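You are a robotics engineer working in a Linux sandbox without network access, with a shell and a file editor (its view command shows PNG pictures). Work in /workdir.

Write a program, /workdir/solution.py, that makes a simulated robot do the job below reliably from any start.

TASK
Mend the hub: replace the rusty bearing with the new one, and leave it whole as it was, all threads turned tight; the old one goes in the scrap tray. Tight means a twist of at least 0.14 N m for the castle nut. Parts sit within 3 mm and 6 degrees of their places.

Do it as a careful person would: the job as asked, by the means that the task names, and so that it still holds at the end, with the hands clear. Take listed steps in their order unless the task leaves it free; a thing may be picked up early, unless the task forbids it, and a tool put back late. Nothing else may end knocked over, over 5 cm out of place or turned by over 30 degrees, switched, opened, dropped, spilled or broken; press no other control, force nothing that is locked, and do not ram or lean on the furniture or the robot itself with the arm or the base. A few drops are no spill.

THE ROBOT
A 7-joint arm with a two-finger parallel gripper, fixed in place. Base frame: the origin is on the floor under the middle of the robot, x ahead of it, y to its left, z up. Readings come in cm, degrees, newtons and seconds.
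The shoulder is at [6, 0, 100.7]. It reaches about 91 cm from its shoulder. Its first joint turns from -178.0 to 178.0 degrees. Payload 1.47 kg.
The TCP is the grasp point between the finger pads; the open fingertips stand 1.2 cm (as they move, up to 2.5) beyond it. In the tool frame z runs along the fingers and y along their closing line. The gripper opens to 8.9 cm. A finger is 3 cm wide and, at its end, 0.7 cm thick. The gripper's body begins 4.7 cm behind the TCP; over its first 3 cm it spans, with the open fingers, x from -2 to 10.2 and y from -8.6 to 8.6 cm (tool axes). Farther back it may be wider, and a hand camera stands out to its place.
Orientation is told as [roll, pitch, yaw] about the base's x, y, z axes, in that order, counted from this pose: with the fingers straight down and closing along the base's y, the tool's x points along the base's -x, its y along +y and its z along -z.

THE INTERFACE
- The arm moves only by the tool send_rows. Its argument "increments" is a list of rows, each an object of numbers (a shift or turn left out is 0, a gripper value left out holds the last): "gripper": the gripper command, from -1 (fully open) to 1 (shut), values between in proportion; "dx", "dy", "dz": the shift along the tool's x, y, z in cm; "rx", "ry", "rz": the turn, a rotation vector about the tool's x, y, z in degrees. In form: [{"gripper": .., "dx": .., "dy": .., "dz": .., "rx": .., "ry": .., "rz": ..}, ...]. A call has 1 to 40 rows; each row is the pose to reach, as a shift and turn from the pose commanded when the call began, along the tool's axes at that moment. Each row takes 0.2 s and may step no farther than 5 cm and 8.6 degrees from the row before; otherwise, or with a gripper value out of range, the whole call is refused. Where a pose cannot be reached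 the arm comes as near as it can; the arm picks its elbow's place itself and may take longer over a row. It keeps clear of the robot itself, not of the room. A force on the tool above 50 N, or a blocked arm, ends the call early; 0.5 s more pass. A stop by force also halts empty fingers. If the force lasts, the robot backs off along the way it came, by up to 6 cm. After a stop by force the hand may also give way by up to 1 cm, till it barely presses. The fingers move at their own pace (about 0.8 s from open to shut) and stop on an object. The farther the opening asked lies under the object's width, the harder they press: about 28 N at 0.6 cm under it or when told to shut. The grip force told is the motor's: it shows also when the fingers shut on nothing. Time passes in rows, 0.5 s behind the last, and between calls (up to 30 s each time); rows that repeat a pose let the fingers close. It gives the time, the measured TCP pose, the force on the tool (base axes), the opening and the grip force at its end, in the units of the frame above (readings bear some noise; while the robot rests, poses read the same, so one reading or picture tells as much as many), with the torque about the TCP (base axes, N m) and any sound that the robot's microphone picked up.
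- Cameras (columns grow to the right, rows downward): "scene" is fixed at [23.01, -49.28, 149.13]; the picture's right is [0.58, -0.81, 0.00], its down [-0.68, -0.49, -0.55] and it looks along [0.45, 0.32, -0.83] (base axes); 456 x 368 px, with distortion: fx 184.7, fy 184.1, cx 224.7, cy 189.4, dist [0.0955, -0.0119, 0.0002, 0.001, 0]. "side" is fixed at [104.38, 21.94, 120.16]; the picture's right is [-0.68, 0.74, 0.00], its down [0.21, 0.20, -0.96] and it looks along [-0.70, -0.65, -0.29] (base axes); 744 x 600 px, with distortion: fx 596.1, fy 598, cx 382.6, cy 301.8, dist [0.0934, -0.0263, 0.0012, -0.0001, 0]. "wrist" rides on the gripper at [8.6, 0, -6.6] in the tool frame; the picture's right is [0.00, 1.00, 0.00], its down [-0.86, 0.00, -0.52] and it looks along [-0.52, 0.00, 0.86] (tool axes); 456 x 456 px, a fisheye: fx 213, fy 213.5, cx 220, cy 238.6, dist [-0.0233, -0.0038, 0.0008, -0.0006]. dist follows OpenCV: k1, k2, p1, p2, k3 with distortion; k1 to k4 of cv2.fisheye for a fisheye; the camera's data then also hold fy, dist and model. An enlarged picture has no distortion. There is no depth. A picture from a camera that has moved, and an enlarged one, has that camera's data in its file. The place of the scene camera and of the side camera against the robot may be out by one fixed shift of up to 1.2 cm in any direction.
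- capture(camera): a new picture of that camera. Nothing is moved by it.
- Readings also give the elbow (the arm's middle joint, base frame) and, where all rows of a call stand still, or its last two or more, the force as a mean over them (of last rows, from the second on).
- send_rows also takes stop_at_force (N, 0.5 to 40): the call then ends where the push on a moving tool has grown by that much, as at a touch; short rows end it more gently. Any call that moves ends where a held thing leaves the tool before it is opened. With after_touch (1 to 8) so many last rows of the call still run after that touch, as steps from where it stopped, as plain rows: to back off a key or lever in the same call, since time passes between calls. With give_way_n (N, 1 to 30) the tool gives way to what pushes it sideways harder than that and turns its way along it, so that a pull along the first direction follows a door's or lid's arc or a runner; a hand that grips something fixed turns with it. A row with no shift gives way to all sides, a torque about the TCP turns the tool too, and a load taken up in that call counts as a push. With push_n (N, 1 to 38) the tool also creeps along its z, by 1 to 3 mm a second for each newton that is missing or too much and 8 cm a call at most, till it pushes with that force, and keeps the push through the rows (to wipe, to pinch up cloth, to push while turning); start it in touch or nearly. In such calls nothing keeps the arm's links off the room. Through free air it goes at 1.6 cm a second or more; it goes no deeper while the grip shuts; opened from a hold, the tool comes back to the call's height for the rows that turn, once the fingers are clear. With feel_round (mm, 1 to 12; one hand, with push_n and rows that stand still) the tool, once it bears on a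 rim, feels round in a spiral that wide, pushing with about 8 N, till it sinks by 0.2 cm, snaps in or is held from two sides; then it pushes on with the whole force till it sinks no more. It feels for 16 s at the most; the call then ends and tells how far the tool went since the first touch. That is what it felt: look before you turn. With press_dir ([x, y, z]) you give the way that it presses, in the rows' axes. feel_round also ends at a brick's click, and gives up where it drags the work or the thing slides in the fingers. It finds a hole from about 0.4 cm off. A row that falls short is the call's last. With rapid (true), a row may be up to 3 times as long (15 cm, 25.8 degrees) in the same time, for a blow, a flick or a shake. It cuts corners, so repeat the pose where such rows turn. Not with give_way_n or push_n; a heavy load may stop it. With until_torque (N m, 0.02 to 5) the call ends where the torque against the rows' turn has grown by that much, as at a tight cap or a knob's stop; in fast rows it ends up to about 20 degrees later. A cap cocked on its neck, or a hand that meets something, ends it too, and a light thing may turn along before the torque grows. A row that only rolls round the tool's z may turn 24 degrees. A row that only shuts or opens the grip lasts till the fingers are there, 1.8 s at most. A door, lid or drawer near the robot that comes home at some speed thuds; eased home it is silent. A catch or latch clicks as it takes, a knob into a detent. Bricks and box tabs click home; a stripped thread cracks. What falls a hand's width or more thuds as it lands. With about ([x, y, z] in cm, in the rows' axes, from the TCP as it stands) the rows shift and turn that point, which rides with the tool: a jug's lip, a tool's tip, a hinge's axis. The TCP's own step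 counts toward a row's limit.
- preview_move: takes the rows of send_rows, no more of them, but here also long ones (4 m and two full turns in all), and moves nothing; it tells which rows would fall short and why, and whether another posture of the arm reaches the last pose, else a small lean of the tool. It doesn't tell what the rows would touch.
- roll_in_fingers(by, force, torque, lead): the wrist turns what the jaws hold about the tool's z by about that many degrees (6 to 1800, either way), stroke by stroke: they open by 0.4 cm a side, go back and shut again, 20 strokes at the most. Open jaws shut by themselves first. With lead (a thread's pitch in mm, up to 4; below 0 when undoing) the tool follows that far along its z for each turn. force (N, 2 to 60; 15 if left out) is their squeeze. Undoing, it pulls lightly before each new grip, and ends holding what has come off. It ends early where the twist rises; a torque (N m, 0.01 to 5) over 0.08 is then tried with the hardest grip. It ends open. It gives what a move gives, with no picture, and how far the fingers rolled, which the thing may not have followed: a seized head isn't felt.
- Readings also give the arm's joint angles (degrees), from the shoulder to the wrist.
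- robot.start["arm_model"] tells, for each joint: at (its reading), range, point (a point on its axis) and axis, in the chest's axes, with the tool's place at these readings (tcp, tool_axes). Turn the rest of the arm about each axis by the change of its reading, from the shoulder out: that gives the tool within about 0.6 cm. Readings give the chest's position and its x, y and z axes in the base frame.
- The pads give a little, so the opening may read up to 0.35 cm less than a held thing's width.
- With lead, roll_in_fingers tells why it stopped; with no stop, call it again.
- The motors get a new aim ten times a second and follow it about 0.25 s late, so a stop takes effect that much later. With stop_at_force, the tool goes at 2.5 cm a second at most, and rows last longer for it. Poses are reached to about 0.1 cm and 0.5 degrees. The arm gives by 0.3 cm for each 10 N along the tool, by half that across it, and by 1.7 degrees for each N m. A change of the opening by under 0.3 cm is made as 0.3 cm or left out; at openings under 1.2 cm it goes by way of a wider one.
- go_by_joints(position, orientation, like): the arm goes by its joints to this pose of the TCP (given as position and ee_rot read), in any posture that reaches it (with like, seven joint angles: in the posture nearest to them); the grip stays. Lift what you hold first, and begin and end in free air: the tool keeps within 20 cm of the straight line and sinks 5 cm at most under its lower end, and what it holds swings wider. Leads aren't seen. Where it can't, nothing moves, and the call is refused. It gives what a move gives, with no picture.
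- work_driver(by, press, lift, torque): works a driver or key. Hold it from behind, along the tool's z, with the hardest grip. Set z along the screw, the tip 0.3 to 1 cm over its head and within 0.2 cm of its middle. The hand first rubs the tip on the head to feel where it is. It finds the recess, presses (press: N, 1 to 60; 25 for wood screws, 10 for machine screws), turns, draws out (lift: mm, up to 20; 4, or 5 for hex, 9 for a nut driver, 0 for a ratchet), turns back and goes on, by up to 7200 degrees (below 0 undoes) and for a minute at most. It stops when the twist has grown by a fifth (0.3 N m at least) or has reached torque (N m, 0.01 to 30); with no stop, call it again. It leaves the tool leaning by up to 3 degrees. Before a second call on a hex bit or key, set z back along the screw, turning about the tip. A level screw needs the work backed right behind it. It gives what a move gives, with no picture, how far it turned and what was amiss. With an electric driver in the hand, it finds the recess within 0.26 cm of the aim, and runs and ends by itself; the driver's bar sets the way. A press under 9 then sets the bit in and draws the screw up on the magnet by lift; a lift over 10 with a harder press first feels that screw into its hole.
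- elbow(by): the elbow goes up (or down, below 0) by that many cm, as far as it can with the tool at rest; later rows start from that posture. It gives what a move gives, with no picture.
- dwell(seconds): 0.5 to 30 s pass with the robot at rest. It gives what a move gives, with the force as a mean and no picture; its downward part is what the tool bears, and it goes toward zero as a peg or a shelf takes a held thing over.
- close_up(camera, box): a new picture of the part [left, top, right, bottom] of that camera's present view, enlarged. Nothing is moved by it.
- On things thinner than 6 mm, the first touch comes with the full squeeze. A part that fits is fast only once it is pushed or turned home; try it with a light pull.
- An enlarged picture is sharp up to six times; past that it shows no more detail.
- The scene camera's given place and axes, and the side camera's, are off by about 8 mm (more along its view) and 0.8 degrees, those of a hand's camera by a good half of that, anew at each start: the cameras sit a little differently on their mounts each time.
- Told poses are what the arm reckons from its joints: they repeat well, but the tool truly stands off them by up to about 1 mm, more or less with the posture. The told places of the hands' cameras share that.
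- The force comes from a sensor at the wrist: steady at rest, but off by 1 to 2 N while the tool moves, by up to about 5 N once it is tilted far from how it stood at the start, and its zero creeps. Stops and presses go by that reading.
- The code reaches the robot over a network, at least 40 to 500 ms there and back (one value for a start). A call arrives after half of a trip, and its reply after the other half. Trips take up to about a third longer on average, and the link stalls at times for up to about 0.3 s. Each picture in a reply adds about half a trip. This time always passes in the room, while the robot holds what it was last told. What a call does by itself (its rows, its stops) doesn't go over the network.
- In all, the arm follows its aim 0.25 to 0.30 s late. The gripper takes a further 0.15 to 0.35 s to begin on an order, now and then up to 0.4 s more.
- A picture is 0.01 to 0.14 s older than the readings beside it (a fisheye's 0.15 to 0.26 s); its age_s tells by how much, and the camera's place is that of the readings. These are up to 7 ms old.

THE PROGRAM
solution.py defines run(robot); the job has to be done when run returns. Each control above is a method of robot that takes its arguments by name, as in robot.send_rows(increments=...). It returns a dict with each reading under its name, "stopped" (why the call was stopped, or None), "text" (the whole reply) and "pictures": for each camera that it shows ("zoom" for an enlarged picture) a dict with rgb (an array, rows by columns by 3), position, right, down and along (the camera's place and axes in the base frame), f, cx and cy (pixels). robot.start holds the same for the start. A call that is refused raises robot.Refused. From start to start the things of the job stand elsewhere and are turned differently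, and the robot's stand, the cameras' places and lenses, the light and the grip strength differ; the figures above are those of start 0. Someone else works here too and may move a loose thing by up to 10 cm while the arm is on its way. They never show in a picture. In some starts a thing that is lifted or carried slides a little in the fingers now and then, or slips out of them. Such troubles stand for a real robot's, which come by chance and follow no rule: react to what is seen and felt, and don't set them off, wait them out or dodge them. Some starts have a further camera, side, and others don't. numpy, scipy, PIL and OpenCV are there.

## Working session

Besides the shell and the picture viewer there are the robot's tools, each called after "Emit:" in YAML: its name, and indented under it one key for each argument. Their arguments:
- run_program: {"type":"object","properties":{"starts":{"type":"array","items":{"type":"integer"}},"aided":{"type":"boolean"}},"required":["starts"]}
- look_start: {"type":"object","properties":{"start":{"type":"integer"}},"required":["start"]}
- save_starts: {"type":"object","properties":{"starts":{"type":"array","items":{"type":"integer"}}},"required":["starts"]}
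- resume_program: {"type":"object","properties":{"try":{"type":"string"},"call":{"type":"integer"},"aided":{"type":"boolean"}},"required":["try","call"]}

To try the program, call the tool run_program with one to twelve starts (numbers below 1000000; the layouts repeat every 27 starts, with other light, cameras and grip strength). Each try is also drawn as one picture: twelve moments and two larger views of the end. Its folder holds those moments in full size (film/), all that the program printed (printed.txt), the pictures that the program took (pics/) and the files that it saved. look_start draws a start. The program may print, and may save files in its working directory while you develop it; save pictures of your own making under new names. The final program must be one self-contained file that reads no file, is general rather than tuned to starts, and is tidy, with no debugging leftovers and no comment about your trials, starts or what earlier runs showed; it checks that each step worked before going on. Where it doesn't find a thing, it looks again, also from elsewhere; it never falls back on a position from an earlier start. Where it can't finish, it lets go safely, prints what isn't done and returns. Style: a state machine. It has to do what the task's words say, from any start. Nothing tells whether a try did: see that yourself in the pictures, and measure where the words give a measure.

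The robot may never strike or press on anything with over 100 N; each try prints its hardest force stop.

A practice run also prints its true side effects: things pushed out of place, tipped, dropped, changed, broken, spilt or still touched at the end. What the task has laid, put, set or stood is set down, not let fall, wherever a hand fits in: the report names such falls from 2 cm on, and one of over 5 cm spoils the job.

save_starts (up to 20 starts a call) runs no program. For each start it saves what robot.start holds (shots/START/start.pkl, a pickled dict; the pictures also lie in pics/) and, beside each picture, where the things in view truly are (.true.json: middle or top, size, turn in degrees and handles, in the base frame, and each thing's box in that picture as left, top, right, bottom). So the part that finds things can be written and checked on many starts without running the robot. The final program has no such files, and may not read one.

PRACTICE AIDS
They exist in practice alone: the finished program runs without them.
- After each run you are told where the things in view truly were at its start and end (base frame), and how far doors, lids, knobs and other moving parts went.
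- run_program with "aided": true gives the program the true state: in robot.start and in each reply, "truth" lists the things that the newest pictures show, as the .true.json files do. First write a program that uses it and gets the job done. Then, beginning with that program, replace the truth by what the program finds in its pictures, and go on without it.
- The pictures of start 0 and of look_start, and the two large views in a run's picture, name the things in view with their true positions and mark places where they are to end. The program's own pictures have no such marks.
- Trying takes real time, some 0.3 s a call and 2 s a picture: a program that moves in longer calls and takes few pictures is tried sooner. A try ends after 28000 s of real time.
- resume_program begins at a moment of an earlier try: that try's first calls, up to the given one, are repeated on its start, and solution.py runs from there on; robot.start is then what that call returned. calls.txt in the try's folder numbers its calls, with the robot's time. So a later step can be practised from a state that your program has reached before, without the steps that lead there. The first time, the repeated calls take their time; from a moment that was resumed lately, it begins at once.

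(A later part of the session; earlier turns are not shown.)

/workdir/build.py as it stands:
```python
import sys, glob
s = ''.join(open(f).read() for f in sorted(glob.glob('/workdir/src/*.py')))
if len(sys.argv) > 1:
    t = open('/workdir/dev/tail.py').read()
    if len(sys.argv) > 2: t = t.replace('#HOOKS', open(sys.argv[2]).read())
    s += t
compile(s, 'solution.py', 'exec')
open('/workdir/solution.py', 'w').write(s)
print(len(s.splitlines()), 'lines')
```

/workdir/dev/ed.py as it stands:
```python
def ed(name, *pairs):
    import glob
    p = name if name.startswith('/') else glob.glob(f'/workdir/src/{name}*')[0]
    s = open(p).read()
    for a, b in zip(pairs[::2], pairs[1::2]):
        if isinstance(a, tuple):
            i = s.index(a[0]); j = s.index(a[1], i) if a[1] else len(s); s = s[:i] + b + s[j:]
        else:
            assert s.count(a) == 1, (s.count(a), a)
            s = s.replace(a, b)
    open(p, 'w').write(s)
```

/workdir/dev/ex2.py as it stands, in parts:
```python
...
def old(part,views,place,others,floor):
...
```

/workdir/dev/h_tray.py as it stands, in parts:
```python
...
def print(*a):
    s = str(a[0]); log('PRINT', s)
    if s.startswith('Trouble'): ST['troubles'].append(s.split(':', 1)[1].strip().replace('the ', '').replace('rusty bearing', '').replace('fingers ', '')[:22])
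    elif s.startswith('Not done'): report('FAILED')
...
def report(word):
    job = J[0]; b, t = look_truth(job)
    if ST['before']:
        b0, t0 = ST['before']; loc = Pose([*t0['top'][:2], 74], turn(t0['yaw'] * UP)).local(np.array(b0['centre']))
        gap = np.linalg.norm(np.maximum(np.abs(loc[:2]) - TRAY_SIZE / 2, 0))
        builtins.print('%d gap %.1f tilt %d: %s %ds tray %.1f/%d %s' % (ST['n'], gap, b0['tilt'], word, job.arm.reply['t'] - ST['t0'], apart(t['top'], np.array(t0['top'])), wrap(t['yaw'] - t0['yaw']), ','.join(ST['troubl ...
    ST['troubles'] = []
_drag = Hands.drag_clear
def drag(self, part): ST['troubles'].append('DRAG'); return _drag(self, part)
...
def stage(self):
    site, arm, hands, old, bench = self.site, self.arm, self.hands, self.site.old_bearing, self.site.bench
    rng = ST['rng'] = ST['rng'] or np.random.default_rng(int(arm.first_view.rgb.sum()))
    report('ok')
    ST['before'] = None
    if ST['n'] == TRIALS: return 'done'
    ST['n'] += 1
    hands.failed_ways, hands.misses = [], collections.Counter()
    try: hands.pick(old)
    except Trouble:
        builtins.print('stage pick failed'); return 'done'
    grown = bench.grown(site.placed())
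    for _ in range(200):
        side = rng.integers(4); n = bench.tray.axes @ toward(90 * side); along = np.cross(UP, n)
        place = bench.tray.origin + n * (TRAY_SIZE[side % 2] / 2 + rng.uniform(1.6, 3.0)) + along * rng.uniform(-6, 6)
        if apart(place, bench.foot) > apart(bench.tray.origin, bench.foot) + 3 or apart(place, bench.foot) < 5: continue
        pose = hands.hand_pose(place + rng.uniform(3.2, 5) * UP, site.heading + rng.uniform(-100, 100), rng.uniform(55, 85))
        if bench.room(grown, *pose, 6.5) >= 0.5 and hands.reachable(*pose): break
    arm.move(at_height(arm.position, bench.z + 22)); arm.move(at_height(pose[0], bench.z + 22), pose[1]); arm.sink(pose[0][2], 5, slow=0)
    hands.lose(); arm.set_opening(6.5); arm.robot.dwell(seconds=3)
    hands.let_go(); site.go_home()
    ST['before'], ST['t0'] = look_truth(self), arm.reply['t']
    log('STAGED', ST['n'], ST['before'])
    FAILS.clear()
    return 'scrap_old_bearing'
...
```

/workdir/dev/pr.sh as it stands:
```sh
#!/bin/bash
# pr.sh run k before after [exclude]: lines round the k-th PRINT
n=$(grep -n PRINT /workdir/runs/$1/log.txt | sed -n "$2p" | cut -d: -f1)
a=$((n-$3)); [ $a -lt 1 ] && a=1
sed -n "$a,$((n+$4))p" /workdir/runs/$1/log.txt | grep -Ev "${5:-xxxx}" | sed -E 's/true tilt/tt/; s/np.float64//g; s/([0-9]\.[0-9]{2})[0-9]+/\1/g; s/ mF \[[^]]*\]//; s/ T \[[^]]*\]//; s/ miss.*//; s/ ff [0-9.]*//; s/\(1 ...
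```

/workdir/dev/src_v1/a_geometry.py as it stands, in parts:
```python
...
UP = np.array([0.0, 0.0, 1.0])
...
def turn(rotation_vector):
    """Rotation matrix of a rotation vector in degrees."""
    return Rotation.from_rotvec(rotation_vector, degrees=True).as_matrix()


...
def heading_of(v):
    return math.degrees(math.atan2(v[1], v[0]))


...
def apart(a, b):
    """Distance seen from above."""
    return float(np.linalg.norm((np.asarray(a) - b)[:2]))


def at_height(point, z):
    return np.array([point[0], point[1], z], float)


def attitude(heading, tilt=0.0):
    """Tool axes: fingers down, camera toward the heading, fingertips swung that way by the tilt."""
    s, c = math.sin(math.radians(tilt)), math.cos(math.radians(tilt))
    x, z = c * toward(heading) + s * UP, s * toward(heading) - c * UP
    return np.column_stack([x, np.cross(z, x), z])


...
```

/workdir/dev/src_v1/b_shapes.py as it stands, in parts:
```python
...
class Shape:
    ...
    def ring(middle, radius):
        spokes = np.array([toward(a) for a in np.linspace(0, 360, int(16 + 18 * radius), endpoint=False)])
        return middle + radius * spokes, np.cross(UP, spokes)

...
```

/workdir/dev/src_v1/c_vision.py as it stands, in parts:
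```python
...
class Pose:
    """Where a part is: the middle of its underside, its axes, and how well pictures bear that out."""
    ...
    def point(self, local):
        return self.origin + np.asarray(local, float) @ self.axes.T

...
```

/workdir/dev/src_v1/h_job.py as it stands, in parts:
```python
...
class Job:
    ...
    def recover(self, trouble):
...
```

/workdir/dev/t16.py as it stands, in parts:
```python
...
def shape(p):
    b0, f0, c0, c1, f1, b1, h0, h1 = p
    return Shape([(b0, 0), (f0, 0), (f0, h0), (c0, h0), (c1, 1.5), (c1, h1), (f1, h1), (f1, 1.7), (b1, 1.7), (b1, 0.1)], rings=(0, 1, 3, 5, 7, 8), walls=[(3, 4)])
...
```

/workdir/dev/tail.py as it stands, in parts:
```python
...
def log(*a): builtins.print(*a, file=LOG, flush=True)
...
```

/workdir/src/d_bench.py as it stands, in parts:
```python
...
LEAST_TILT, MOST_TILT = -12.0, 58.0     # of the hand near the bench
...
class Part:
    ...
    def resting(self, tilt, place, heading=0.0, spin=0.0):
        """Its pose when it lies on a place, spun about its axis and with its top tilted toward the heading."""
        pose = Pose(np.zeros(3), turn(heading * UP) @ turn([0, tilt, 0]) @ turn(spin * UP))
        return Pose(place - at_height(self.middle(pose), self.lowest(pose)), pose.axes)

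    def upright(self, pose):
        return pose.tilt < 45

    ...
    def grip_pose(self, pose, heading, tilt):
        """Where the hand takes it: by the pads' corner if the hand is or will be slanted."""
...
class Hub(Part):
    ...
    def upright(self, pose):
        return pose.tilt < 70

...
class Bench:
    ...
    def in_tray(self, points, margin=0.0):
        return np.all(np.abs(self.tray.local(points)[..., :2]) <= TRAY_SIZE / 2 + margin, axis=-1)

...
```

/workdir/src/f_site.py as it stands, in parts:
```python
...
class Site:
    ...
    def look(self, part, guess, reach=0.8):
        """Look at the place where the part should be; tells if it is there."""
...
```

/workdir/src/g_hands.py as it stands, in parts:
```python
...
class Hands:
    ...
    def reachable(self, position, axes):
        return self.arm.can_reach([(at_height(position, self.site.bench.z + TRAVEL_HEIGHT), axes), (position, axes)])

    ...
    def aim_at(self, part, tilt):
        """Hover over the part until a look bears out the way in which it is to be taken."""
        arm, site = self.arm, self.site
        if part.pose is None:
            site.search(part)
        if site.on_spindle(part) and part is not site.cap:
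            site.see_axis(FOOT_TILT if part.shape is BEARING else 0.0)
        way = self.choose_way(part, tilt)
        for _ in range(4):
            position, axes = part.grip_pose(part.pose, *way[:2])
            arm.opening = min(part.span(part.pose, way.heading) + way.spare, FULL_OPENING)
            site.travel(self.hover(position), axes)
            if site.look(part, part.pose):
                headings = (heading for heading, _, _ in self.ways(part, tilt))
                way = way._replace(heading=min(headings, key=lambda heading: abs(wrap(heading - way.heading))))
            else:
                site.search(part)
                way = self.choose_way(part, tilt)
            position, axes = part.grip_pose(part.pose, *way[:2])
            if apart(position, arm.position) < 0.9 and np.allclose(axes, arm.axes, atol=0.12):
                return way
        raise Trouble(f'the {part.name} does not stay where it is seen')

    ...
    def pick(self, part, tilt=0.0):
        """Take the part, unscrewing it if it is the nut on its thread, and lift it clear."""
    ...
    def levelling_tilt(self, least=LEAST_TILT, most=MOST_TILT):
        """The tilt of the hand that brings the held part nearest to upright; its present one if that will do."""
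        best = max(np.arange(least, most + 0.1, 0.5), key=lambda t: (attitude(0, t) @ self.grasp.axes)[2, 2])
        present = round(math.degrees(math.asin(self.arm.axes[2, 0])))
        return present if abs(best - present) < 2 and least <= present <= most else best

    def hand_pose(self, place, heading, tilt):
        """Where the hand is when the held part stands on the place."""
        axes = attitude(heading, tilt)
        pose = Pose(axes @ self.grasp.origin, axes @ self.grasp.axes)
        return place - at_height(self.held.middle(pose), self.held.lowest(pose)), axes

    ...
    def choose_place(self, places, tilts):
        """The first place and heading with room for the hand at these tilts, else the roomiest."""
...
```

```bash
cd /workdir; dev/pr.sh 065_start5 1 9 12 "^  preview|go_home|let_go" | grep -v "^ send [0-9]* t" | head -30; echo; dev/pr.sh 065_start3 1 12 22 "^  preview|go_home|let_go" | grep -E "fit|choose|TOUCH|send 3|PRINT" | head -12; echo;  dev/pr.sh 065_start2 1 12 0 "^  preview" ;  dev/pr.sh 065_start2 2 8 0 "^  preview"; dev/pr.sh 065_start7 5 8 0 "^  preview"
```

```text
 fit fit_turned brg s 0.45 [ 31.42 -30.48 74.04] moved [0.02 0.07 0. ] tilt 0 yaw -7 err [0.03 0.02 0.04] tt 0 yaw -30.0 #103
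 send 13 4 t: 1169.0 p [31.5,-30.54,77.61] r [0.0,0.0,120.3] F [-0.4,0.0,0.4] w 6.04 
 send 8 3 t: 1171.3 p [31.49,-30.56,76.62] r [0.0,0.0,120.3] F [-0.4,0.0,0.2] w 6.04 
PRINT Trouble with laying the rusty bearing in the scrap tray: the fingers did not close on the rusty bearing
STATE recover the fingers did not close on the rusty bearing t 1175.2
 go_b 0 t: 1186.6 p [48.04,-12.75,108.0] r [-0.1,19.9,135.2] F [-0.7,0.5,0.4] w 4.85 
STATE scrap_old_bearing t 1186.6
 > see_tray [1] t 1191.7
 < see_tray True

 fit fit_turned brg s 0.39 [ 45.46 -57.18 76.45] moved [ 0.01 -0.01 0. ] tilt 146 yaw -82 err [-0.19 -0.03 -0.01] tt 146 yaw 112.0 #63
 send 3 t: 679.1 p [44.35,-57.76,77.89] r [-0.2,-12.2,44.5] F [0.4,-0.4,3.3] w 3.74 
PRINT Trouble with laying the rusty bearing in the scrap tray: the fingers did not close on the rusty bearing
 send 3 t: 680.7 p [44.34,-57.76,77.81] r [-0.2,-12.2,44.5] F [-0.2,-0.7,0.8] w 4.92 
 > choose_way rusty bearing 0.0 t 695.8
 < choose_way Way(heading=(89.80), tilt=-12.0, spare=1.6)
 fit fit_turned brg s 0.39 [ 45.85 -57.28 76.45] moved [ 0.39 -0.1 0. ] tilt 146 yaw -79 err [-0.13 -0.03 -0.01] tt 148 yaw 111.0 #65

 send 2 t: 754.4 p [70.21,-6.52,84.08] r [0.0,25.0,-148.0] F [-0.5,0.6,-0.3] w 6.12 
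 send 4 t: 755.8 p [70.15,-6.28,84.13] r [0.0,25.0,-148.0] F [-0.3,0.3,-0.1] w 6.12 
 send 4 t: 757.3 p [70.33,-6.35,84.15] r [0.0,25.0,-148.0] F [-0.3,0.3,-0.3] w 6.12 
 send 4 t: 758.8 p [70.2,-6.28,84.16] r [0.0,25.0,-148.0] F [-0.4,0.4,-0.3] w 6.12 
 send 14 4 t: 762.2 p [70.21,-6.31,78.1] r [0.0,25.0,-148.0] F [-0.5,0.4,-0.1] w 6.12 
 send 8 3 t: 764.5 p [70.2,-6.3,77.18] r [0.0,25.0,-148.0] F [-0.6,0.4,-0.4] w 6.12 
 send 4 t: 765.9 p [70.3,-6.29,77.07] r [0.0,25.0,-148.0] F [-0.3,0.8,0.0] w 6.12 
 send 4 t: 767.4 p [70.22,-6.3,77.2] r [0.0,25.0,-148.0] F [-0.4,0.5,-0.1] w 6.12 
 send 4 t: 768.8 p [70.22,-6.3,77.2] r [0.0,25.0,-148.0] F [-0.5,0.2,0.0] w 6.12 
 send 3 t: 771.2 p [70.21,-6.3,77.2] r [0.0,25.0,-148.0] F [-0.4,0.6,0.0] w 4.36 
 > lift t 771.2
 send 5 t: 772.8 p [70.23,-6.38,82.28] r [0.1,25.0,-148.0] F [-0.2,0.3,-0.2] w 3.64 stopped in row 5: the held thing left the tool; the commanded pose is now the measured
PRINT Trouble with laying the rusty bearing in the scrap tray: the part slipped out of the fingers
 send 2 t: 1006.0 p [68.46,-7.45,83.67] r [0.2,-0.1,179.7] F [-0.7,0.2,-0.1] w 6.08 
 send 4 t: 1007.4 p [68.59,-7.44,83.68] r [0.2,-0.1,-179.8] F [-0.6,0.3,-0.4] w 6.08 
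 send 4 t: 1008.9 p [68.55,-7.43,83.67] r [-0.4,0.3,-179.8] F [-0.8,0.6,0.1] w 6.08 
 send 14 4 t: 1012.3 p [68.56,-7.41,77.67] r [-0.4,0.2,-179.8] F [-0.4,0.2,-0.2] w 6.08 
 send 8 3 t: 1014.6 p [68.55,-7.44,76.69] r [-0.4,0.3,-179.8] F [-0.6,0.1,-0.1] w 6.08 
 send 3 t: 1017.0 p [68.55,-7.44,76.7] r [-0.4,0.3,-179.8] F [-0.5,0.2,0.2] w 4.32 
 > lift t 1017.0
 send 5 t: 1018.5 p [68.55,-7.4,81.65] r [-0.3,-0.1,-179.7] F [-0.3,0.5,-0.4] w 3.28 stopped in row 5: the held thing left the tool; the commanded pose is now the measure
PRINT Trouble with laying the rusty bearing in the scrap tray: the part slipped out of the fingers
 send 4 t: 1238.0 p [47.9,-39.62,83.82] r [0.2,-11.8,59.9] F [0.9,-1.1,-0.6] w 6.0 hardest press of base,trunk or arm so far: 34 N stops so far: 1
 send 4 t: 1239.3 p [47.79,-39.66,83.82] r [-0.2,-12.2,59.9] F [1.1,-1.1,-0.7] w 6.0 hardest press of base,trunk or arm so far: 34 N stops so far: 1
 send 4 t: 1240.7 p [47.91,-39.65,83.84] r [0.2,-11.8,60.4] F [1.1,-1.1,-0.7] w 6.0 hardest press of base,trunk or arm so far: 34 N stops so far: 1
 send 13 4 t: 1243.8 p [47.86,-39.58,77.86] r [0.2,-11.9,60.4] F [1.0,-1.2,-0.7] w 6.0 hardest press of base,trunk or arm so far: 34 N stops so far: 1
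 send 8 3 t: 1246.0 p [47.85,-39.59,76.86] r [0.2,-11.8,60.4] F [1.0,-1.1,-0.6] w 6.0 hardest press of base,trunk or arm so far: 34 N stops so far: 1
 send 3 t: 1248.3 p [47.84,-39.59,76.88] r [0.2,-11.9,60.4] F [0.8,-1.0,-0.6] w 4.52 hardest press of base,trunk or arm so far: 34 N stops so far: 1
 > lift t 1248.3
 send 5 t: 1249.6 p [47.86,-39.58,81.89] r [0.0,-11.8,60.4] F [0.9,-1.2,-0.8] w 3.4 hardest press of base,trunk or arm so far: 34 N stops so far: 1 stopped in row 5: the 
PRINT Trouble with laying the rusty bearing in the scrap tray: the part slipped out of the fingers
```

```bash
cd /workdir; cat > /tmp/e.py <<'E'
from ed import ed
ed('d_',
'''    pose: Pose = None
''','''    faces: tuple = (1,)     # which ways up it may be laid down
    pose: Pose = None
''',
'''    def on_side(self, pose):''','''    def levelness(self, axes):
        return max(face * axes[2, 2] for face in self.faces)

    def on_side(self, pose):''',
'''            crown = heading_of(pose.axes[:, 2])
            return ([(crown, LEAST_TILT, 0), (crown + 180, MOST_TILT - 4, 0.8)]
                    + [(crown + a, t, 2) for a in range(0, 360, 90) for t in self.makeshift])
''','''            crowns = [heading_of(face * pose.axes[:, 2]) for face in self.faces]
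            return ([way for crown in crowns for way in ((crown, LEAST_TILT, 0), (crown + 180, MOST_TILT - 4, 0.8))]
                    + [(crowns[0] + a, t, 2) for a in range(0, 360, 90) for t in self.makeshift])
''',
'''        wanted = tilt if self.upright(pose) else LEAST_TILT
''','''        wanted = tilt if self.levelness(pose.axes) > 0 else LEAST_TILT
''')
ed('f_', "'rust', 3.4, 4.45, 0.15, 0.2)", "'rust', 3.4, 4.45, 0.15, 0.2, faces=(1, -1))")
ed('g_',
'''            upright = (attitude(0, self.levelling_tilt()) @ self.grasp.axes)[2, 2] > 0.99
''','''            upright = part.levelness(attitude(0, self.levelling_tilt()) @ self.grasp.axes) > 0.99
''',
'''        best = max(np.arange(least, most + 0.1, 0.5), key=lambda t: (attitude(0, t) @ self.grasp.axes)[2, 2])
''','''        tilts = np.arange(least, most + 0.1, 0.5)
        best = max(tilts, key=lambda tilt: self.held.levelness(attitude(0, tilt) @ self.grasp.axes))
''',
'''        if pose.tilt > 12:  # it may fall toward the hand
''','''        if part.levelness(pose.axes) < LIES_STILL:      # it may fall toward the hand
''',
'''        if pose.tilt < 12:
            site.look(part, Pose(at_height(pose.origin, place[2]), turn(pose.yaw * UP)))
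''','''        if part.levelness(pose.axes) >= LIES_STILL:
            site.look(part, part.resting(180 * (pose.tilt > 90), at_height(pose.origin, place[2]), pose.yaw))
''',
'''DRAG = ''','''LIES_STILL = 0.978      # the levelness at which a part that is let go stays in its place
DRAG = ''',
'''        rated = []
        for rank, place in enumerate(places):
            for turned in (0, 30, -30, 60, -60, 90, -90) if max(tilts) > 20 else (0,):
                heading = site.heading + turned
                poses = [self.hand_pose(place, heading, tilts[0])]
                poses += [part.grip_pose(Pose(place), heading, tilt) for tilt in tilts[1:]]
                room = min(site.bench.room(grown, *pose, part.width + 1.6) for pose in poses)
                rated.append((rank / 30 + abs(turned) / 150 - room, place, heading, poses))
''','''        crown = attitude(0, tilt) @ self.grasp.axes[:, 2]
        aside = heading_of(crown) if abs(crown[2]) < 0.5 else 0     # left on its side, it is to point the hand's way
        rated = []
        for rank, place in enumerate(places):
            for turned in (0, 30, -30, 60, -60, 90, -90) if aside or max(tilt, next_tilt) > 20 else (0,):
                heading = site.heading + turned
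                poses = self.hand_pose(place, heading - aside, tilt), part.grip_pose(Pose(place), heading, next_tilt)
                room = min(site.bench.room(grown, *pose, part.width + 1.6) for pose in poses)
                rated.append((rank / 30 + abs(turned) / 150 - room, place, heading - aside, poses))
''',
'''    def choose_place(self, places, tilts):
        """The first place and heading with room for the hand at these tilts, else the roomiest."""''',
'''    def choose_place(self, places, tilt, next_tilt):
        """The first place and heading with room for the hand now and at the next grip, else the roomiest."""''',
'''self.choose_place(places, (self.levelling_tilt(), next_tilt))''','''self.choose_place(places, self.levelling_tilt(), next_tilt)''')
E
cd dev; PYTHONPATH=. python /tmp/e.py; cd ..; awk 'length>120' src/*.py
python - <<'E'
s=open('/workdir/dev/h_tray.py').read()
s=s.replace('''    try: hands.pick(old)
    except Trouble:
        builtins.print('stage pick failed'); return 'done'
''','''    for _ in range(4):
        try: hands.pick(old); break
        except Trouble as t:
            log('STAGE TROUBLE', t); self.recover(t)
    else:
        builtins.print('stage pick failed'); return 'done'
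''')
s=s.replace("rng.uniform(1.6, 3.0))","rng.uniform(1.0, 2.4))").replace("rng.uniform(3.2, 5) * UP, site.heading + rng.uniform(-100, 100), rng.uniform(55, 85))","rng.uniform(0.3, 1.5) * UP, site.heading + rng.uniform(-100, 100), rng.uniform(45, 66))")
s=s.replace("    for _ in range(200):","    for _ in range(600):")
s=s.replace("        if bench.room(grown, *pose, 6.5) >= 0.5 and hands.reachable(*pose): break\n","""        ring = Pose(pose[0] + pose[1] @ hands.grasp.origin, pose[1] @ hands.grasp.axes).point(old.shape.hull)
        if bench.in_tray(ring, 0.15).any(): place = place + (3.2 + bench.z - ring[bench.in_tray(ring, 0.15)][:, 2].min()).clip(0, 9) * UP; pose = (pose[0] + (place[2] - bench.z) * UP, pose[1])
        if bench.room(grown, *pose, 6.5) >= 0.5 and apart(pose[0], arm.shoulder) < 62 and hands.reachable(*pose): break
    else:
        builtins.print('no stage place'); return 'done'
""")
s=s.replace("ST['troubles'] = []\n_drag","ST['troubles'] = []\n_drag")
open('/workdir/dev/h_tray.py','w').write(s)
E
python build.py dev dev/h_tray.py
```

```text
2058 lines
```

Emit:
run_program:
  starts: [27,28,30,32,6,9,17,22]
  aided: true

```text
start 27: the program ran to its end; ended at 1509 s after 888 calls; force stops 0; side effects: none; picture: runs/066_start27/film.png
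truly, at the start (base frame, cm): new bearing middle [46.5, -39.4, 74.8], turned -29.0 degrees; flanged hub body middle [62.2, -41.0, 80.6], turned -135.0 degrees; dust cap middle [62.2, -41.0, 85.5], turned -135.0 degrees; scrap top [49.9, -55.8, 74.4], turned -151.0 degrees; finned cylinder middle [36.8, -29.7, 77.3], turned -45.0 degrees
truly, at the end (base frame, cm): new bearing middle [46.5, -39.4, 74.8], turned -29.0 degrees; flanged hub body middle [52.9, -20.2, 77.2], turned -135.0 degrees; outer bearing middle [53.0, -20.3, 80.6], turned -135.0 degrees; spindle washer middle [53.0, -20.3, 81.6], turned -135.0 degrees; toothed lock washer middle [53.0, -20.3, 81.9], turned -135.0 degrees; castle nut middle [36.9, -53.1, 74.8], turned -135.0 degrees; dust cap middle [32.3, -46.0, 76.2], turned -135.0 degrees; rusty bearing middle [35.4, -60.1, 74.8], turned 141.0 degrees; scrap top [50.0, -55.9, 74.4], turned -150.0 degrees; finned cylinder middle [36.8, -29.7, 77.3], turned -45.0 degrees; copper head gasket middle [63.7, -8.4, 74.1], turned -125.0 degrees
1 gap 2.3 tilt 0: FAILED 766s tray 0.0/0 there is no place for ,there is no place for ,there is no place for ,there is no place for ,there is no place for ,there is no place for ,there is no place for ,there is no place for

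start 28: the program ran to its end; ended at 1870 s after 997 calls; force stops 0; side effects: none; picture: runs/066_start28/film.png
truly, at the start (base frame, cm): new bearing middle [47.9, 24.8, 74.8], turned -8.0 degrees; flanged hub body middle [63.0, 25.0, 80.6], turned -90.0 degrees; dust cap middle [63.0, 25.0, 85.5], turned -90.0 degrees; scrap top [59.1, 4.2, 74.4], turned -163.0 degrees; finned cylinder middle [37.0, 15.0, 77.3], turned 0.0 degrees; copper head gasket middle [41.0, 49.0, 74.1], turned -80.0 degrees
truly, at the end (base frame, cm): new bearing middle [47.9, 24.8, 74.8], turned -8.0 degrees; flanged hub body middle [72.1, -7.0, 77.2], turned -90.0 degrees; outer bearing middle [72.2, -7.0, 80.6], turned -90.0 degrees; spindle washer middle [72.2, -7.0, 81.6], turned -90.0 degrees; toothed lock washer middle [72.2, -7.0, 81.9], turned -90.0 degrees; castle nut middle [60.5, 39.0, 74.8], turned 90.0 degrees; dust cap middle [52.5, 17.5, 76.2], turned -90.0 degrees; rusty bearing middle [59.1, 4.1, 75.2], turned 66.0 degrees; scrap top [59.1, 3.8, 74.4], turned -163.0 degrees; scrap tray middle [59.1, 3.8, 75.5], turned -163.0 degrees; finned cylinder middle [37.0, 15.0, 77.3], turned 0.0 degrees; leaflet middle [90.1, 27.8, 87.3], turned -83.0 degrees
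1 gap 3.8 tilt 0: ok 82s tray 0.0/0 
2 gap 3.8 tilt 97: ok 294s tray 0.0/0 
3 gap 4.1 tilt 0: ok 89s tray 0.0/0 
4 gap 6.0 tilt 0: ok 132s tray 0.0/0 
5 gap 1.4 tilt 97: ok 329s tray 0.4/0 were stopped above ,were stopped above ,DRAG
6 gap 2.5 tilt 180: ok 87s tray 0.0/0

start 30: the program ran to its end; ended at 1688 s after 855 calls; force stops 0; side effects: none; picture: runs/066_start30/film.png
truly, at the start (base frame, cm): new bearing middle [45.3, -53.9, 74.8], turned 53.0 degrees; flanged hub body middle [58.7, -44.5, 80.6], turned -135.0 degrees; dust cap middle [58.7, -44.5, 85.5], turned -135.0 degrees; scrap top [33.1, -60.2, 74.4], turned -139.0 degrees; finned cylinder middle [33.2, -33.3, 77.3], turned -45.0 degrees; scrap tray middle [33.1, -60.2, 75.5], turned -139.0 degrees
truly, at the end (base frame, cm): new bearing middle [45.3, -53.9, 74.8], turned 53.0 degrees; flanged hub body middle [48.8, -24.0, 77.2], turned -135.0 degrees; outer bearing middle [48.9, -24.0, 80.6], turned -134.0 degrees; spindle washer middle [49.0, -24.1, 81.6], turned -134.0 degrees; toothed lock washer middle [49.0, -24.1, 81.9], turned -134.0 degrees; castle nut middle [42.9, -43.6, 74.8], turned -135.0 degrees; dust cap middle [36.8, -19.0, 76.2], turned -135.0 degrees; rusty bearing middle [33.4, -60.5, 75.2], turned 77.0 degrees; scrap top [33.1, -60.4, 74.4], turned -139.0 degrees; scrap tray middle [33.1, -60.4, 75.5], turned -139.0 degrees; finned cylinder middle [33.2, -33.3, 77.3], turned -45.0 degrees; leaflet middle [75.9, -56.0, 87.3], turned -135.0 degrees
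1 gap 5.8 tilt 180: ok 138s tray 0.0/0 
2 gap 1.9 tilt 132: ok 107s tray 0.0/0 
3 gap 2.7 tilt 180: ok 89s tray 0.0/0 
4 gap 2.6 tilt 180: ok 113s tray 0.0/0 
5 gap 2.7 tilt 180: ok 100s tray 0.0/0 
6 gap 2.2 tilt 97: ok 173s tray 0.0/0

start 32: the program ran to its end; ended at 1527 s after 668 calls; force stops 0; side effects: none; picture: runs/066_start32/film.png
truly, at the start (base frame, cm): new bearing middle [55.9, -35.7, 74.8], turned -148.0 degrees; flanged hub body middle [65.8, -30.4, 80.6], turned -135.0 degrees; dust cap middle [65.8, -30.4, 85.5], turned -135.0 degrees; scrap top [44.4, -42.9, 74.4], turned -145.0 degrees; finned cylinder middle [40.3, -19.1, 77.3], turned -45.0 degrees; copper head gasket middle [67.2, 2.2, 74.1], turned -125.0 degrees
truly, at the end (base frame, cm): new bearing middle [55.9, -35.7, 74.8], turned -148.0 degrees; flanged hub body middle [56.3, -8.5, 77.2], turned -136.0 degrees; outer bearing middle [56.4, -8.6, 80.6], turned -135.0 degrees; spindle washer middle [56.4, -8.6, 81.6], turned -136.0 degrees; toothed lock washer middle [56.4, -8.6, 81.9], turned -136.0 degrees; castle nut middle [55.4, -19.4, 74.8], turned -135.0 degrees; dust cap middle [43.3, -4.3, 76.2], turned -135.0 degrees; rusty bearing middle [35.1, -34.1, 74.8], turned 119.0 degrees; scrap top [44.9, -44.3, 74.4], turned -148.0 degrees; finned cylinder middle [40.3, -19.1, 77.3], turned -45.0 degrees; copper head gasket middle [67.2, 2.2, 74.1], turned -125.0 degrees
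1 gap 2.0 tilt 97: FAILED 885s tray 1.5/-3 were stopped above ,were stopped above ,DRAG,were stopped above ,were stopped above ,DRAG,were stopped above ,were stopped above ,DRAG,were stopped above ,part slipped out of fi

start 6: the program ran to its end; ended at 981 s after 506 calls; force stops 0; side effects: none; picture: runs/066_start6/film.png
truly, at the start (base frame, cm): new bearing middle [65.6, 17.2, 74.8], turned -65.0 degrees; flanged hub body middle [63.0, 30.0, 80.6], turned -90.0 degrees; dust cap middle [63.0, 30.0, 85.5], turned -90.0 degrees; scrap top [58.9, 5.8, 74.4], turned 85.0 degrees
truly, at the end (base frame, cm): new bearing middle [65.6, 17.2, 74.8], turned -65.0 degrees; flanged hub body middle [41.6, 37.9, 77.2], turned -90.0 degrees; outer bearing middle [41.7, 38.0, 80.6], turned -92.0 degrees; spindle washer middle [41.7, 38.1, 81.6], turned -91.0 degrees; toothed lock washer middle [41.7, 38.1, 81.9], turned -91.0 degrees; castle nut middle [53.7, 23.4, 74.8], turned 90.0 degrees; dust cap middle [72.4, 9.3, 76.2], turned -91.0 degrees; rusty bearing middle [60.6, 2.9, 75.2], turned 78.0 degrees; scrap top [59.4, 5.8, 74.4], turned 87.0 degrees; finned cylinder middle [37.0, 20.0, 77.3], turned 0.0 degrees; copper head gasket middle [41.0, 54.0, 74.1], turned -80.0 degrees
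1 gap 5.0 tilt 0: ok 116s tray 0.0/0 
2 gap 6.6 tilt 0: ok 118s tray 0.0/0 
stage pick failed

start 9: the program ran to its end; ended at 1761 s after 901 calls; force stops 0; side effects: none; picture: runs/066_start9/film.png
truly, at the start (base frame, cm): new bearing middle [48.9, -0.2, 74.8], turned 79.0 degrees; flanged hub body middle [63.0, 10.0, 80.6], turned -90.0 degrees; dust cap middle [63.0, 10.0, 85.5], turned -90.0 degrees; scrap top [59.7, -11.9, 74.4], turned 163.0 degrees; finned cylinder middle [37.0, 0.0, 77.3], turned 0.0 degrees; scrap tray middle [59.7, -11.9, 75.5], turned 163.0 degrees
truly, at the end (base frame, cm): new bearing middle [48.8, -0.2, 74.8], turned 79.0 degrees; flanged hub body middle [65.0, 26.1, 77.2], turned -90.0 degrees; outer bearing middle [65.1, 26.1, 80.6], turned -90.0 degrees; spindle washer middle [65.1, 26.1, 81.6], turned -90.0 degrees; toothed lock washer middle [65.1, 26.1, 81.9], turned -90.0 degrees; castle nut middle [46.7, 11.5, 74.8], turned 90.0 degrees; dust cap middle [70.3, -1.7, 76.2], turned -91.0 degrees; rusty bearing middle [60.0, -12.1, 75.2], turned -43.0 degrees; scrap top [59.8, -12.0, 74.4], turned 163.0 degrees; scrap tray middle [59.8, -12.0, 75.5], turned 163.0 degrees; finned cylinder middle [37.0, 0.0, 77.3], turned 0.0 degrees; leaflet middle [92.6, 3.1, 87.3], turned -81.0 degrees
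1 gap 3.0 tilt 0: ok 83s tray 0.0/0 
2 gap 4.3 tilt 0: ok 99s tray 0.0/0 
3 gap 3.9 tilt 97: ok 311s tray 0.0/0 
4 gap 3.1 tilt 180: ok 95s tray 0.0/0 
5 gap 5.2 tilt 0: ok 137s tray 0.0/0 
6 gap 8.7 tilt 167: ok 138s tray 0.0/0

start 17: the program ran to its end; ended at 1347 s after 683 calls; force stops 0; side effects: th worn is still touched; picture: runs/066_start17/film.png
truly, at the start (base frame, cm): new bearing middle [45.9, -41.7, 74.8], turned 106.0 degrees; flanged hub body middle [65.8, -30.4, 80.6], turned -135.0 degrees; dust cap middle [65.8, -30.4, 85.5], turned -135.0 degrees; scrap top [58.8, -47.3, 74.4], turned -127.0 degrees
truly, at the end (base frame, cm): new bearing middle [45.7, -41.8, 74.8], turned 106.0 degrees; flanged hub body middle [56.3, -9.5, 77.2], turned -135.0 degrees; outer bearing middle [56.4, -9.5, 80.6], turned -135.0 degrees; spindle washer middle [56.5, -9.5, 81.6], turned -135.0 degrees; toothed lock washer middle [56.5, -9.5, 81.9], turned -135.0 degrees; castle nut middle [42.8, -51.0, 74.8], turned -135.0 degrees; dust cap middle [52.3, -28.5, 76.2], turned -135.0 degrees; rusty bearing middle [42.3, -5.1, 79.8], turned -45.0 degrees; scrap top [58.8, -47.3, 74.4], turned -127.0 degrees; finned cylinder middle [40.3, -19.1, 77.3], turned -45.0 degrees; copper head gasket middle [67.2, 2.2, 74.1], turned -125.0 degrees; scrap tray middle [58.8, -47.3, 75.5], turned -127.0 degrees
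2 gap 6.1 tilt 180: ok 526s tray 0.0/0 there is no place for ,there is no place for ,there is no place for ,there is no place for 
no stage place

start 22: the program ran to its end; ended at 1530 s after 776 calls; force stops 0; side effects: none; picture: runs/066_start22/film.png
truly, at the start (base frame, cm): new bearing middle [55.9, -32.7, 74.8], turned 122.0 degrees; flanged hub body middle [69.3, -26.9, 80.6], turned -135.0 degrees; dust cap middle [69.3, -26.9, 85.5], turned -135.0 degrees; scrap top [49.9, -47.3, 74.4], turned -118.0 degrees; finned cylinder middle [43.8, -15.6, 77.3], turned -45.0 degrees
truly, at the end (base frame, cm): new bearing middle [56.1, -32.6, 74.8], turned 123.0 degrees; flanged hub body middle [59.9, -5.8, 77.2], turned -135.0 degrees; outer bearing middle [60.0, -5.9, 80.6], turned -134.0 degrees; spindle washer middle [60.1, -5.9, 81.6], turned -134.0 degrees; toothed lock washer middle [60.1, -5.9, 81.9], turned -134.0 degrees; castle nut middle [60.3, -38.4, 74.8], turned 45.0 degrees; dust cap middle [37.9, -29.9, 76.2], turned -135.0 degrees; rusty bearing middle [50.0, -47.4, 75.2], turned 46.0 degrees; scrap top [49.9, -47.3, 74.4], turned -118.0 degrees; scrap tray middle [49.9, -47.3, 75.5], turned -118.0 degrees; finned cylinder middle [43.8, -15.6, 77.3], turned -45.0 degrees; leaflet middle [80.4, -52.9, 87.3], turned -120.0 degrees
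1 gap 4.2 tilt 0: ok 83s tray 0.0/0 
2 gap 3.4 tilt 0: ok 80s tray 0.0/0 
3 gap 1.4 tilt 58: ok 108s tray 0.0/0 
4 gap 1.6 tilt 55: ok 105s tray 0.0/0 
5 gap 6.3 tilt 180: ok 138s tray 0.0/0 
6 gap 4.4 tilt 0: ok 122s tray 0.0/0
```

```bash
cd /workdir; dev/pr.sh 066_start27 1 34 0 "^  send|fit (best|exam)" | cut -c1-230; echo; W=260 dev/pr.sh 066_start27 1 3 0 "^  send|fit (best|exam)"; echo; awk '/STAGED 1/{p=1} p' runs/066_start32/log.txt | grep -E "STAGED|choose_way Way|choose_place \(|< descend|fit best.*|fit_turned|PRINT|< examine|release|TOUCH|drag|  tray" | grep -vE "fit best.* s 0\.[01]" | sed -E 's/np.float64//g; s/ mF \[[^]]*\]//; s/ T \[[^]]*\]//; s/ j \[[^]]*\]//;s/ +/ /g; s/true tilt/tt/; s/([0-9]\.[0-9]{2})[0-9]+/\1/g' | cut -c1-150 | uniq | awk '/fit best/{last=$0; next} /< examine/{print last; next} {print}' | head -60
```

```text
 > lift t 793.6
 fit check_grasp brg s 0.29 [ 44.06 -50.46 79.24] moved [ 0.03 0.02 -0.11] tilt 1 yaw -0 err [ 0.26 -0.07 0.14] tt 0 yaw 124.0 #62
 fit check_grasp brg s 0.49 [ 43.86 -50.24 78.97] moved [-0.2 0.23 -0.27] tilt 1 yaw -0 err [ 0.06 0.15 -0.13] tt 0 yaw 124.0 #62
 fit check_grasp brg s 0.49 [ 43.86 -50.24 78.97] moved [-0. -0. 0.] tilt 1 yaw -0 err [ 0.06 0.15 -0.13] tt 0 yaw 124.0 #62
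 fit check_grasp brg s 0.49 [ 43.86 -50.24 78.98] moved [-0. 0. 0.] tilt 1 yaw -0 err [ 0.06 0.15 -0.13] tt 0 yaw 124.0 #62
 fit check_grasp brg s 0.50 [ 43.83 -50.21 79.35] moved [0.02 0.01 0.03] tilt 1 yaw -0 err [ 0.04 0.18 -0.15] tt 0 yaw 124.0 #63
 fit check_grasp brg s 0.50 [ 43.83 -50.21 79.35] moved [ 0. -0. 0.01] tilt 1 yaw -0 err [ 0.04 0.18 -0.15] tt 0 yaw 124.0 #63
 fit check_grasp brg s 0.50 [ 43.83 -50.21 79.35] moved [ 0. -0. 0.] tilt 1 yaw -0 err [ 0.04 0.18 -0.15] tt 0 yaw 124.0 #63
 fit check_grasp brg s 0.50 [ 43.83 -50.2 79.35] moved [-0. 0.01 -0. ] tilt 1 yaw -0 err [ 0.03 0.19 -0.15] tt 0 yaw 124.0 #63
 > choose_place [3] 0 0.0 t 799.7
 preview: would fall short: row 1 (row 1: the arm is stretched; short by 1.2 cm and 1.0 degrees; another posture of the arm reaches the last pose)
 preview: would fall short: row 1 (row 1: the arm is stretched; short by 1.5 cm and 2.0 degrees; another posture of the arm reaches the last pose)
 preview: would fall short: row 1 (row 1: the arm is stretched; short by 1.0 cm and 1.0 degrees; another posture of the arm reaches the last pose)
 > go_home t 799.7
 go_b 0 t: 807.5 p [44.62,-23.26,108.16] r [-0.1,20.0,134.8] F [0.5,0.2,-1.4] w 4.44 
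 preview: would fall short: row 1 (row 1: the arm is stretched; short by 1.3 cm and 1.0 degrees; another posture of the arm reaches the last pose)
 preview: would fall short: row 1, 2 (row 1: the arm is stretched; short by 1.6 cm and 1.0 degrees; another posture of the arm reaches the last pose)
 preview: would fall short: row 1 (row 1: the arm is stretched; short by 1.0 cm and 1.0 degrees; another posture of the arm reaches the last pose)
 > go_home t 807.5
 go_b 0 t: 811.5 p [44.62,-23.27,108.24] r [-0.1,20.0,134.7] F [0.3,0.2,-1.2] w 4.44 
PRINT Trouble with laying the rusty bearing in the scrap tray: there is no place for the rusty bearing

 go_b 0 t: 811.5 p [44.62,-23.27,108.24] r [-0.1,20.0,134.7] F [0.3,0.2,-1.2] w 4.44 
PRINT Trouble with laying the rusty bearing in the scrap tray: there is no place for the rusty bearing

STAGED 1 ({'name': 'rusty bearing', 'centre': [43.1, -34.6, 76.1], 'size': [4.6, 4.6, 1.6], 'yaw': 178.0, 'tilt': 97, 'foot_top_z': [72.8, 79.4]}, {'n
 fit best brg s 0.24 [ 41.19 -38.18 76.31] moved [-0. 0. 0.] tilt 65 yaw 126 err [-2.32 -2.98 0.55] tt 97 yaw 178.0 #53
 tray [ 44.77 -42.78 73.96] 34.69 {'name': 'scrap', 'top': [44.4, -42.9, 74.4], 'size': [12.4, 10.4], 'yaw': -145.0}
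 fit best brg s 0.42 [ 43.22 -35.31 76.25] moved [0.05 0.03 0.01] tilt 98 yaw -83 err [0.04 0.07 0.03] tt 97 yaw 178.0 #59
 tray [ 44.42 -42.84 73.96] 35.53 {'name': 'scrap', 'top': [44.4, -42.9, 74.4], 'size': [12.4, 10.4], 'yaw': -145.0}
 < choose_way Way(heading=95.77, tilt=25, spare=1.6)
 fit fit_turned brg s 0.31 [ 43.14 -35.29 76.25] moved [-0.08 0.02 0. ] tilt 98 yaw -84 err [-0.04 0.1 0.03] tt 97 yaw 178.0 #62
 send 8 3 t: 743.7 p [43.07,-33.69,77.69] r [-0.2,24.9,-85.0] F [1.0,-0.7,0.7] w 6.12 ff 0.0 stopped in row 3: TOUCH 
PRINT Trouble with laying the rusty bearing in the scrap tray: the fingers were stopped above the rusty bearing
 tray [ 44.49 -42.88 73.96] 36.25 {'name': 'scrap', 'top': [44.4, -42.9, 74.4], 'size': [12.4, 10.4], 'yaw': -145.0}
 < choose_way Way(heading=95.10, tilt=54.0, spare=1.6)
 fit fit_turned brg s 0.37 [ 43.15 -35.31 76.25] moved [ 0.02 -0.02 0. ] tilt 98 yaw -84 err [-0.02 0.08 0.03] tt 97 yaw 178.0 #64
 send 14 4 t: 784.8 p [43.04,-33.55,77.72] r [0.1,53.9,-84.7] F [1.4,-1.0,1.2] w 6.12 ff 0.0 stopped in row 14: TOUCH 
PRINT Trouble with laying the rusty bearing in the scrap tray: the fingers were stopped above the rusty bearing
 tray [ 44.44 -42.82 73.96] 35.53 {'name': 'scrap', 'top': [44.4, -43.0, 74.4], 'size': [12.4, 10.4], 'yaw': -145.0}
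 > drag_clear rusty bearing t 804.5
 send 15 5 t: 818.5 p [42.71,-34.36,80.78] r [0.1,0.0,134.7] F [0.4,-0.2,0.7] w 0.0 ff 22.7 stopped in row 11: TOUCH 
 fit best brg s 0.42 [ 43.22 -35.31 76.25] moved [0.05 0.03 0.01] tilt 98 yaw -83 err [0.04 0.07 0.03] tt 97 yaw 178.0 #59
 tray [ 44.79 -42.75 73.96] 34.99 {'name': 'scrap', 'top': [44.4, -43.0, 74.4], 'size': [12.4, 10.4], 'yaw': -145.0}
 fit best brg s 0.42 [ 43.22 -35.31 76.26] moved [0.06 0.03 0.02] tilt 99 yaw -91 err [0.03 0.08 0.05] tt 97 yaw 178.0 #72
 < choose_way Way(heading=185.91, tilt=0, spare=0.8)
 fit fit_turned brg s 0.33 [ 43.05 -35.4 76.26] moved [-0.17 -0.09 0. ] tilt 99 yaw -93 err [-0.11 -0.01 0.05] tt 97 yaw 178.0 #74
 send 14 4 t: 921.0 p [41.91,-34.59,78.53] r [0.0,-0.1,4.6] F [1.2,-0.3,0.2] w 2.96 ff 0.0 stopped in row 13: TOUCH 
PRINT Trouble with laying the rusty bearing in the scrap tray: the fingers were stopped above the rusty bearing
 tray [ 44.57 -43.3 73.96] 35.53 {'name': 'scrap', 'top': [44.6, -43.4, 74.4], 'size': [12.4, 10.4], 'yaw': -146.0}
 < choose_way Way(heading=364.32, tilt=0, spare=0.8)
 fit fit_turned brg s 0.37 [ 43.27 -35.38 76.26] moved [0.22 0.02 0. ] tilt 99 yaw -93 err [0.1 0.01 0.05] tt 97 yaw 178.0 #76
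 send 13 4 t: 960.1 p [44.22,-34.48,79.44] r [0.1,0.2,-175.6] F [1.1,-0.4,1.5] w 2.96 ff 0.1 stopped in row 10: TOUCH 
PRINT Trouble with laying the rusty bearing in the scrap tray: the fingers were stopped above the rusty bearing
 tray [ 44.59 -43.31 73.96] 36.02 {'name': 'scrap', 'top': [44.6, -43.4, 74.4], 'size': [12.4, 10.4], 'yaw': -146.0}
 > drag_clear rusty bearing t 977.2
 send 15 5 t: 991.2 p [43.22,-34.57,80.78] r [-0.1,0.1,135.3] F [0.9,-0.7,0.2] w 0.0 ff 21.3 stopped in row 11: TOUCH 
 fit best brg s 0.42 [ 43.22 -35.31 76.26] moved [0.06 0.03 0.02] tilt 99 yaw -91 err [0.03 0.08 0.05] tt 97 yaw 178.0 #72
 tray [ 44.96 -43.12 73.96] 33.69 {'name': 'scrap', 'top': [44.6, -43.4, 74.4], 'size': [12.4, 10.4], 'yaw': -146.0}
 fit best brg s 0.44 [ 43.2 -35.3 76.22] moved [ 0.04 0.03 -0.02] tilt 98 yaw -78 err [ 0.02 0.08 -0. ] tt 97 yaw 178.0 #84
 < choose_way Way(heading=185.83, tilt=25, spare=1.6)
 fit fit_turned brg s 0.35 [ 43.11 -35.37 76.22] moved [-0.09 -0.06 0. ] tilt 98 yaw -78 err [-0.07 0.02 -0. ] tt 97 yaw 178.0 #86
 send 14 4 t: 1095.4 p [42.3,-34.68,78.37] r [-0.1,24.9,6.2] F [0.9,-0.2,0.2] w 3.8 ff 0.1 stopped in row 14: TOUCH 
PRINT Trouble with laying the rusty bearing in the scrap tray: the fingers were stopped above the rusty bearing
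 tray [ 44.83 -43.79 73.96] 33.69 {'name': 'scrap', 'top': [44.7, -43.8, 74.4], 'size': [12.4, 10.4], 'yaw': -146.0}
 < choose_way Way(heading=366.01, tilt=45, spare=0.8)
 fit fit_turned brg s 0.37 [ 43.23 -35.36 76.22] moved [0.12 0.01 0. ] tilt 98 yaw -79 err [ 0.06 0.03 -0. ] tt 97 yaw 178.0 #88
 send 14 4 t: 1136.0 p [43.81,-34.54,78.4] r [0.6,45.0,-174.8] F [-0.2,-0.4,0.7] w 2.99 ff 0.0 stopped in row 14: TOUCH 
PRINT Trouble with laying the rusty bearing in the scrap tray: the fingers were stopped above the rusty bearing
 tray [ 44.94 -44.21 73.96] 33.69 {'name': 'scrap', 'top': [44.9, -44.3, 74.4], 'size': [12.4, 10.4], 'yaw': -148.0}
 > drag_clear rusty bearing t 1153.9
 send 15 5 t: 1167.7 p [42.8,-34.4,80.78] r [0.3,-0.3,134.8] F [0.7,-0.2,0.3] w 0.0 ff 20.1 stopped in row 10: TOUCH 
 fit best brg s 0.44 [ 43.2 -35.3 76.22] moved [ 0.04 0.03 -0.02] tilt 98 yaw -78 err [ 0.02 0.08 -0. ] tt 97 yaw 178.0 #84
 tray [ 45.24 -44.03 73.96] 32.73 {'name': 'scrap', 'top': [44.9, -44.3, 74.4], 'size': [12.4, 10.4], 'yaw': -148.0}
 fit best brg s 0.45 [ 43.19 -35.3 76.21] moved [ 0.05 0.03 -0.02] tilt 99 yaw -24 err [ 0.01 0.08 -0.01] tt 97 yaw 178.0 #96
 < choose_way Way(heading=-84.25, tilt=-12.0, spare=1.6)
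 fit fit_turned brg s 0.44 [ 43.15 -35.37 76.21] moved [-0.03 -0.06 0. ] tilt 99 yaw -24 err [-0.02 0.02 -0.01] tt 97 yaw 178.0 #98
 send 13 4 t: 1265.9 p [43.17,-35.78,79.25] r [0.3,-12.2,95.0] F [0.9,-0.1,0.2] w 6.09 ff 0.0 stopped in row 11: TOUCH 
PRINT Trouble with laying the rusty bearing in the scrap tray: the fingers were stopped above the rusty bearing
 tray [ 44.93 -44.33 73.96] 32.47 {'name': 'scrap', 'top': [44.9, -44.3, 74.4], 'size': [12.4, 10.4], 'yaw': -148.0}
 < choose_way Way(heading=185.39, tilt=0, spare=1.6)
 fit fit_turned brg s 0.35 [ 43.11 -35.38 76.21] moved [-0.04 -0.01 0. ] tilt 99 yaw -24 err [-0.06 0.01 -0.01] tt 97 yaw 178.0 #100
 < choose_place (array([ 29.31, -36.38, 73.96]), 45.02)
 send 15 3.0 t: 1351.2 p [29.99,-35.7,76.57] r [-0.1,-0.4,-135.4] F [0.7,0.1,0.6] w 1.59 ff 21.7 stopped in row 11: TOUCH 
 < descend -0.09
```

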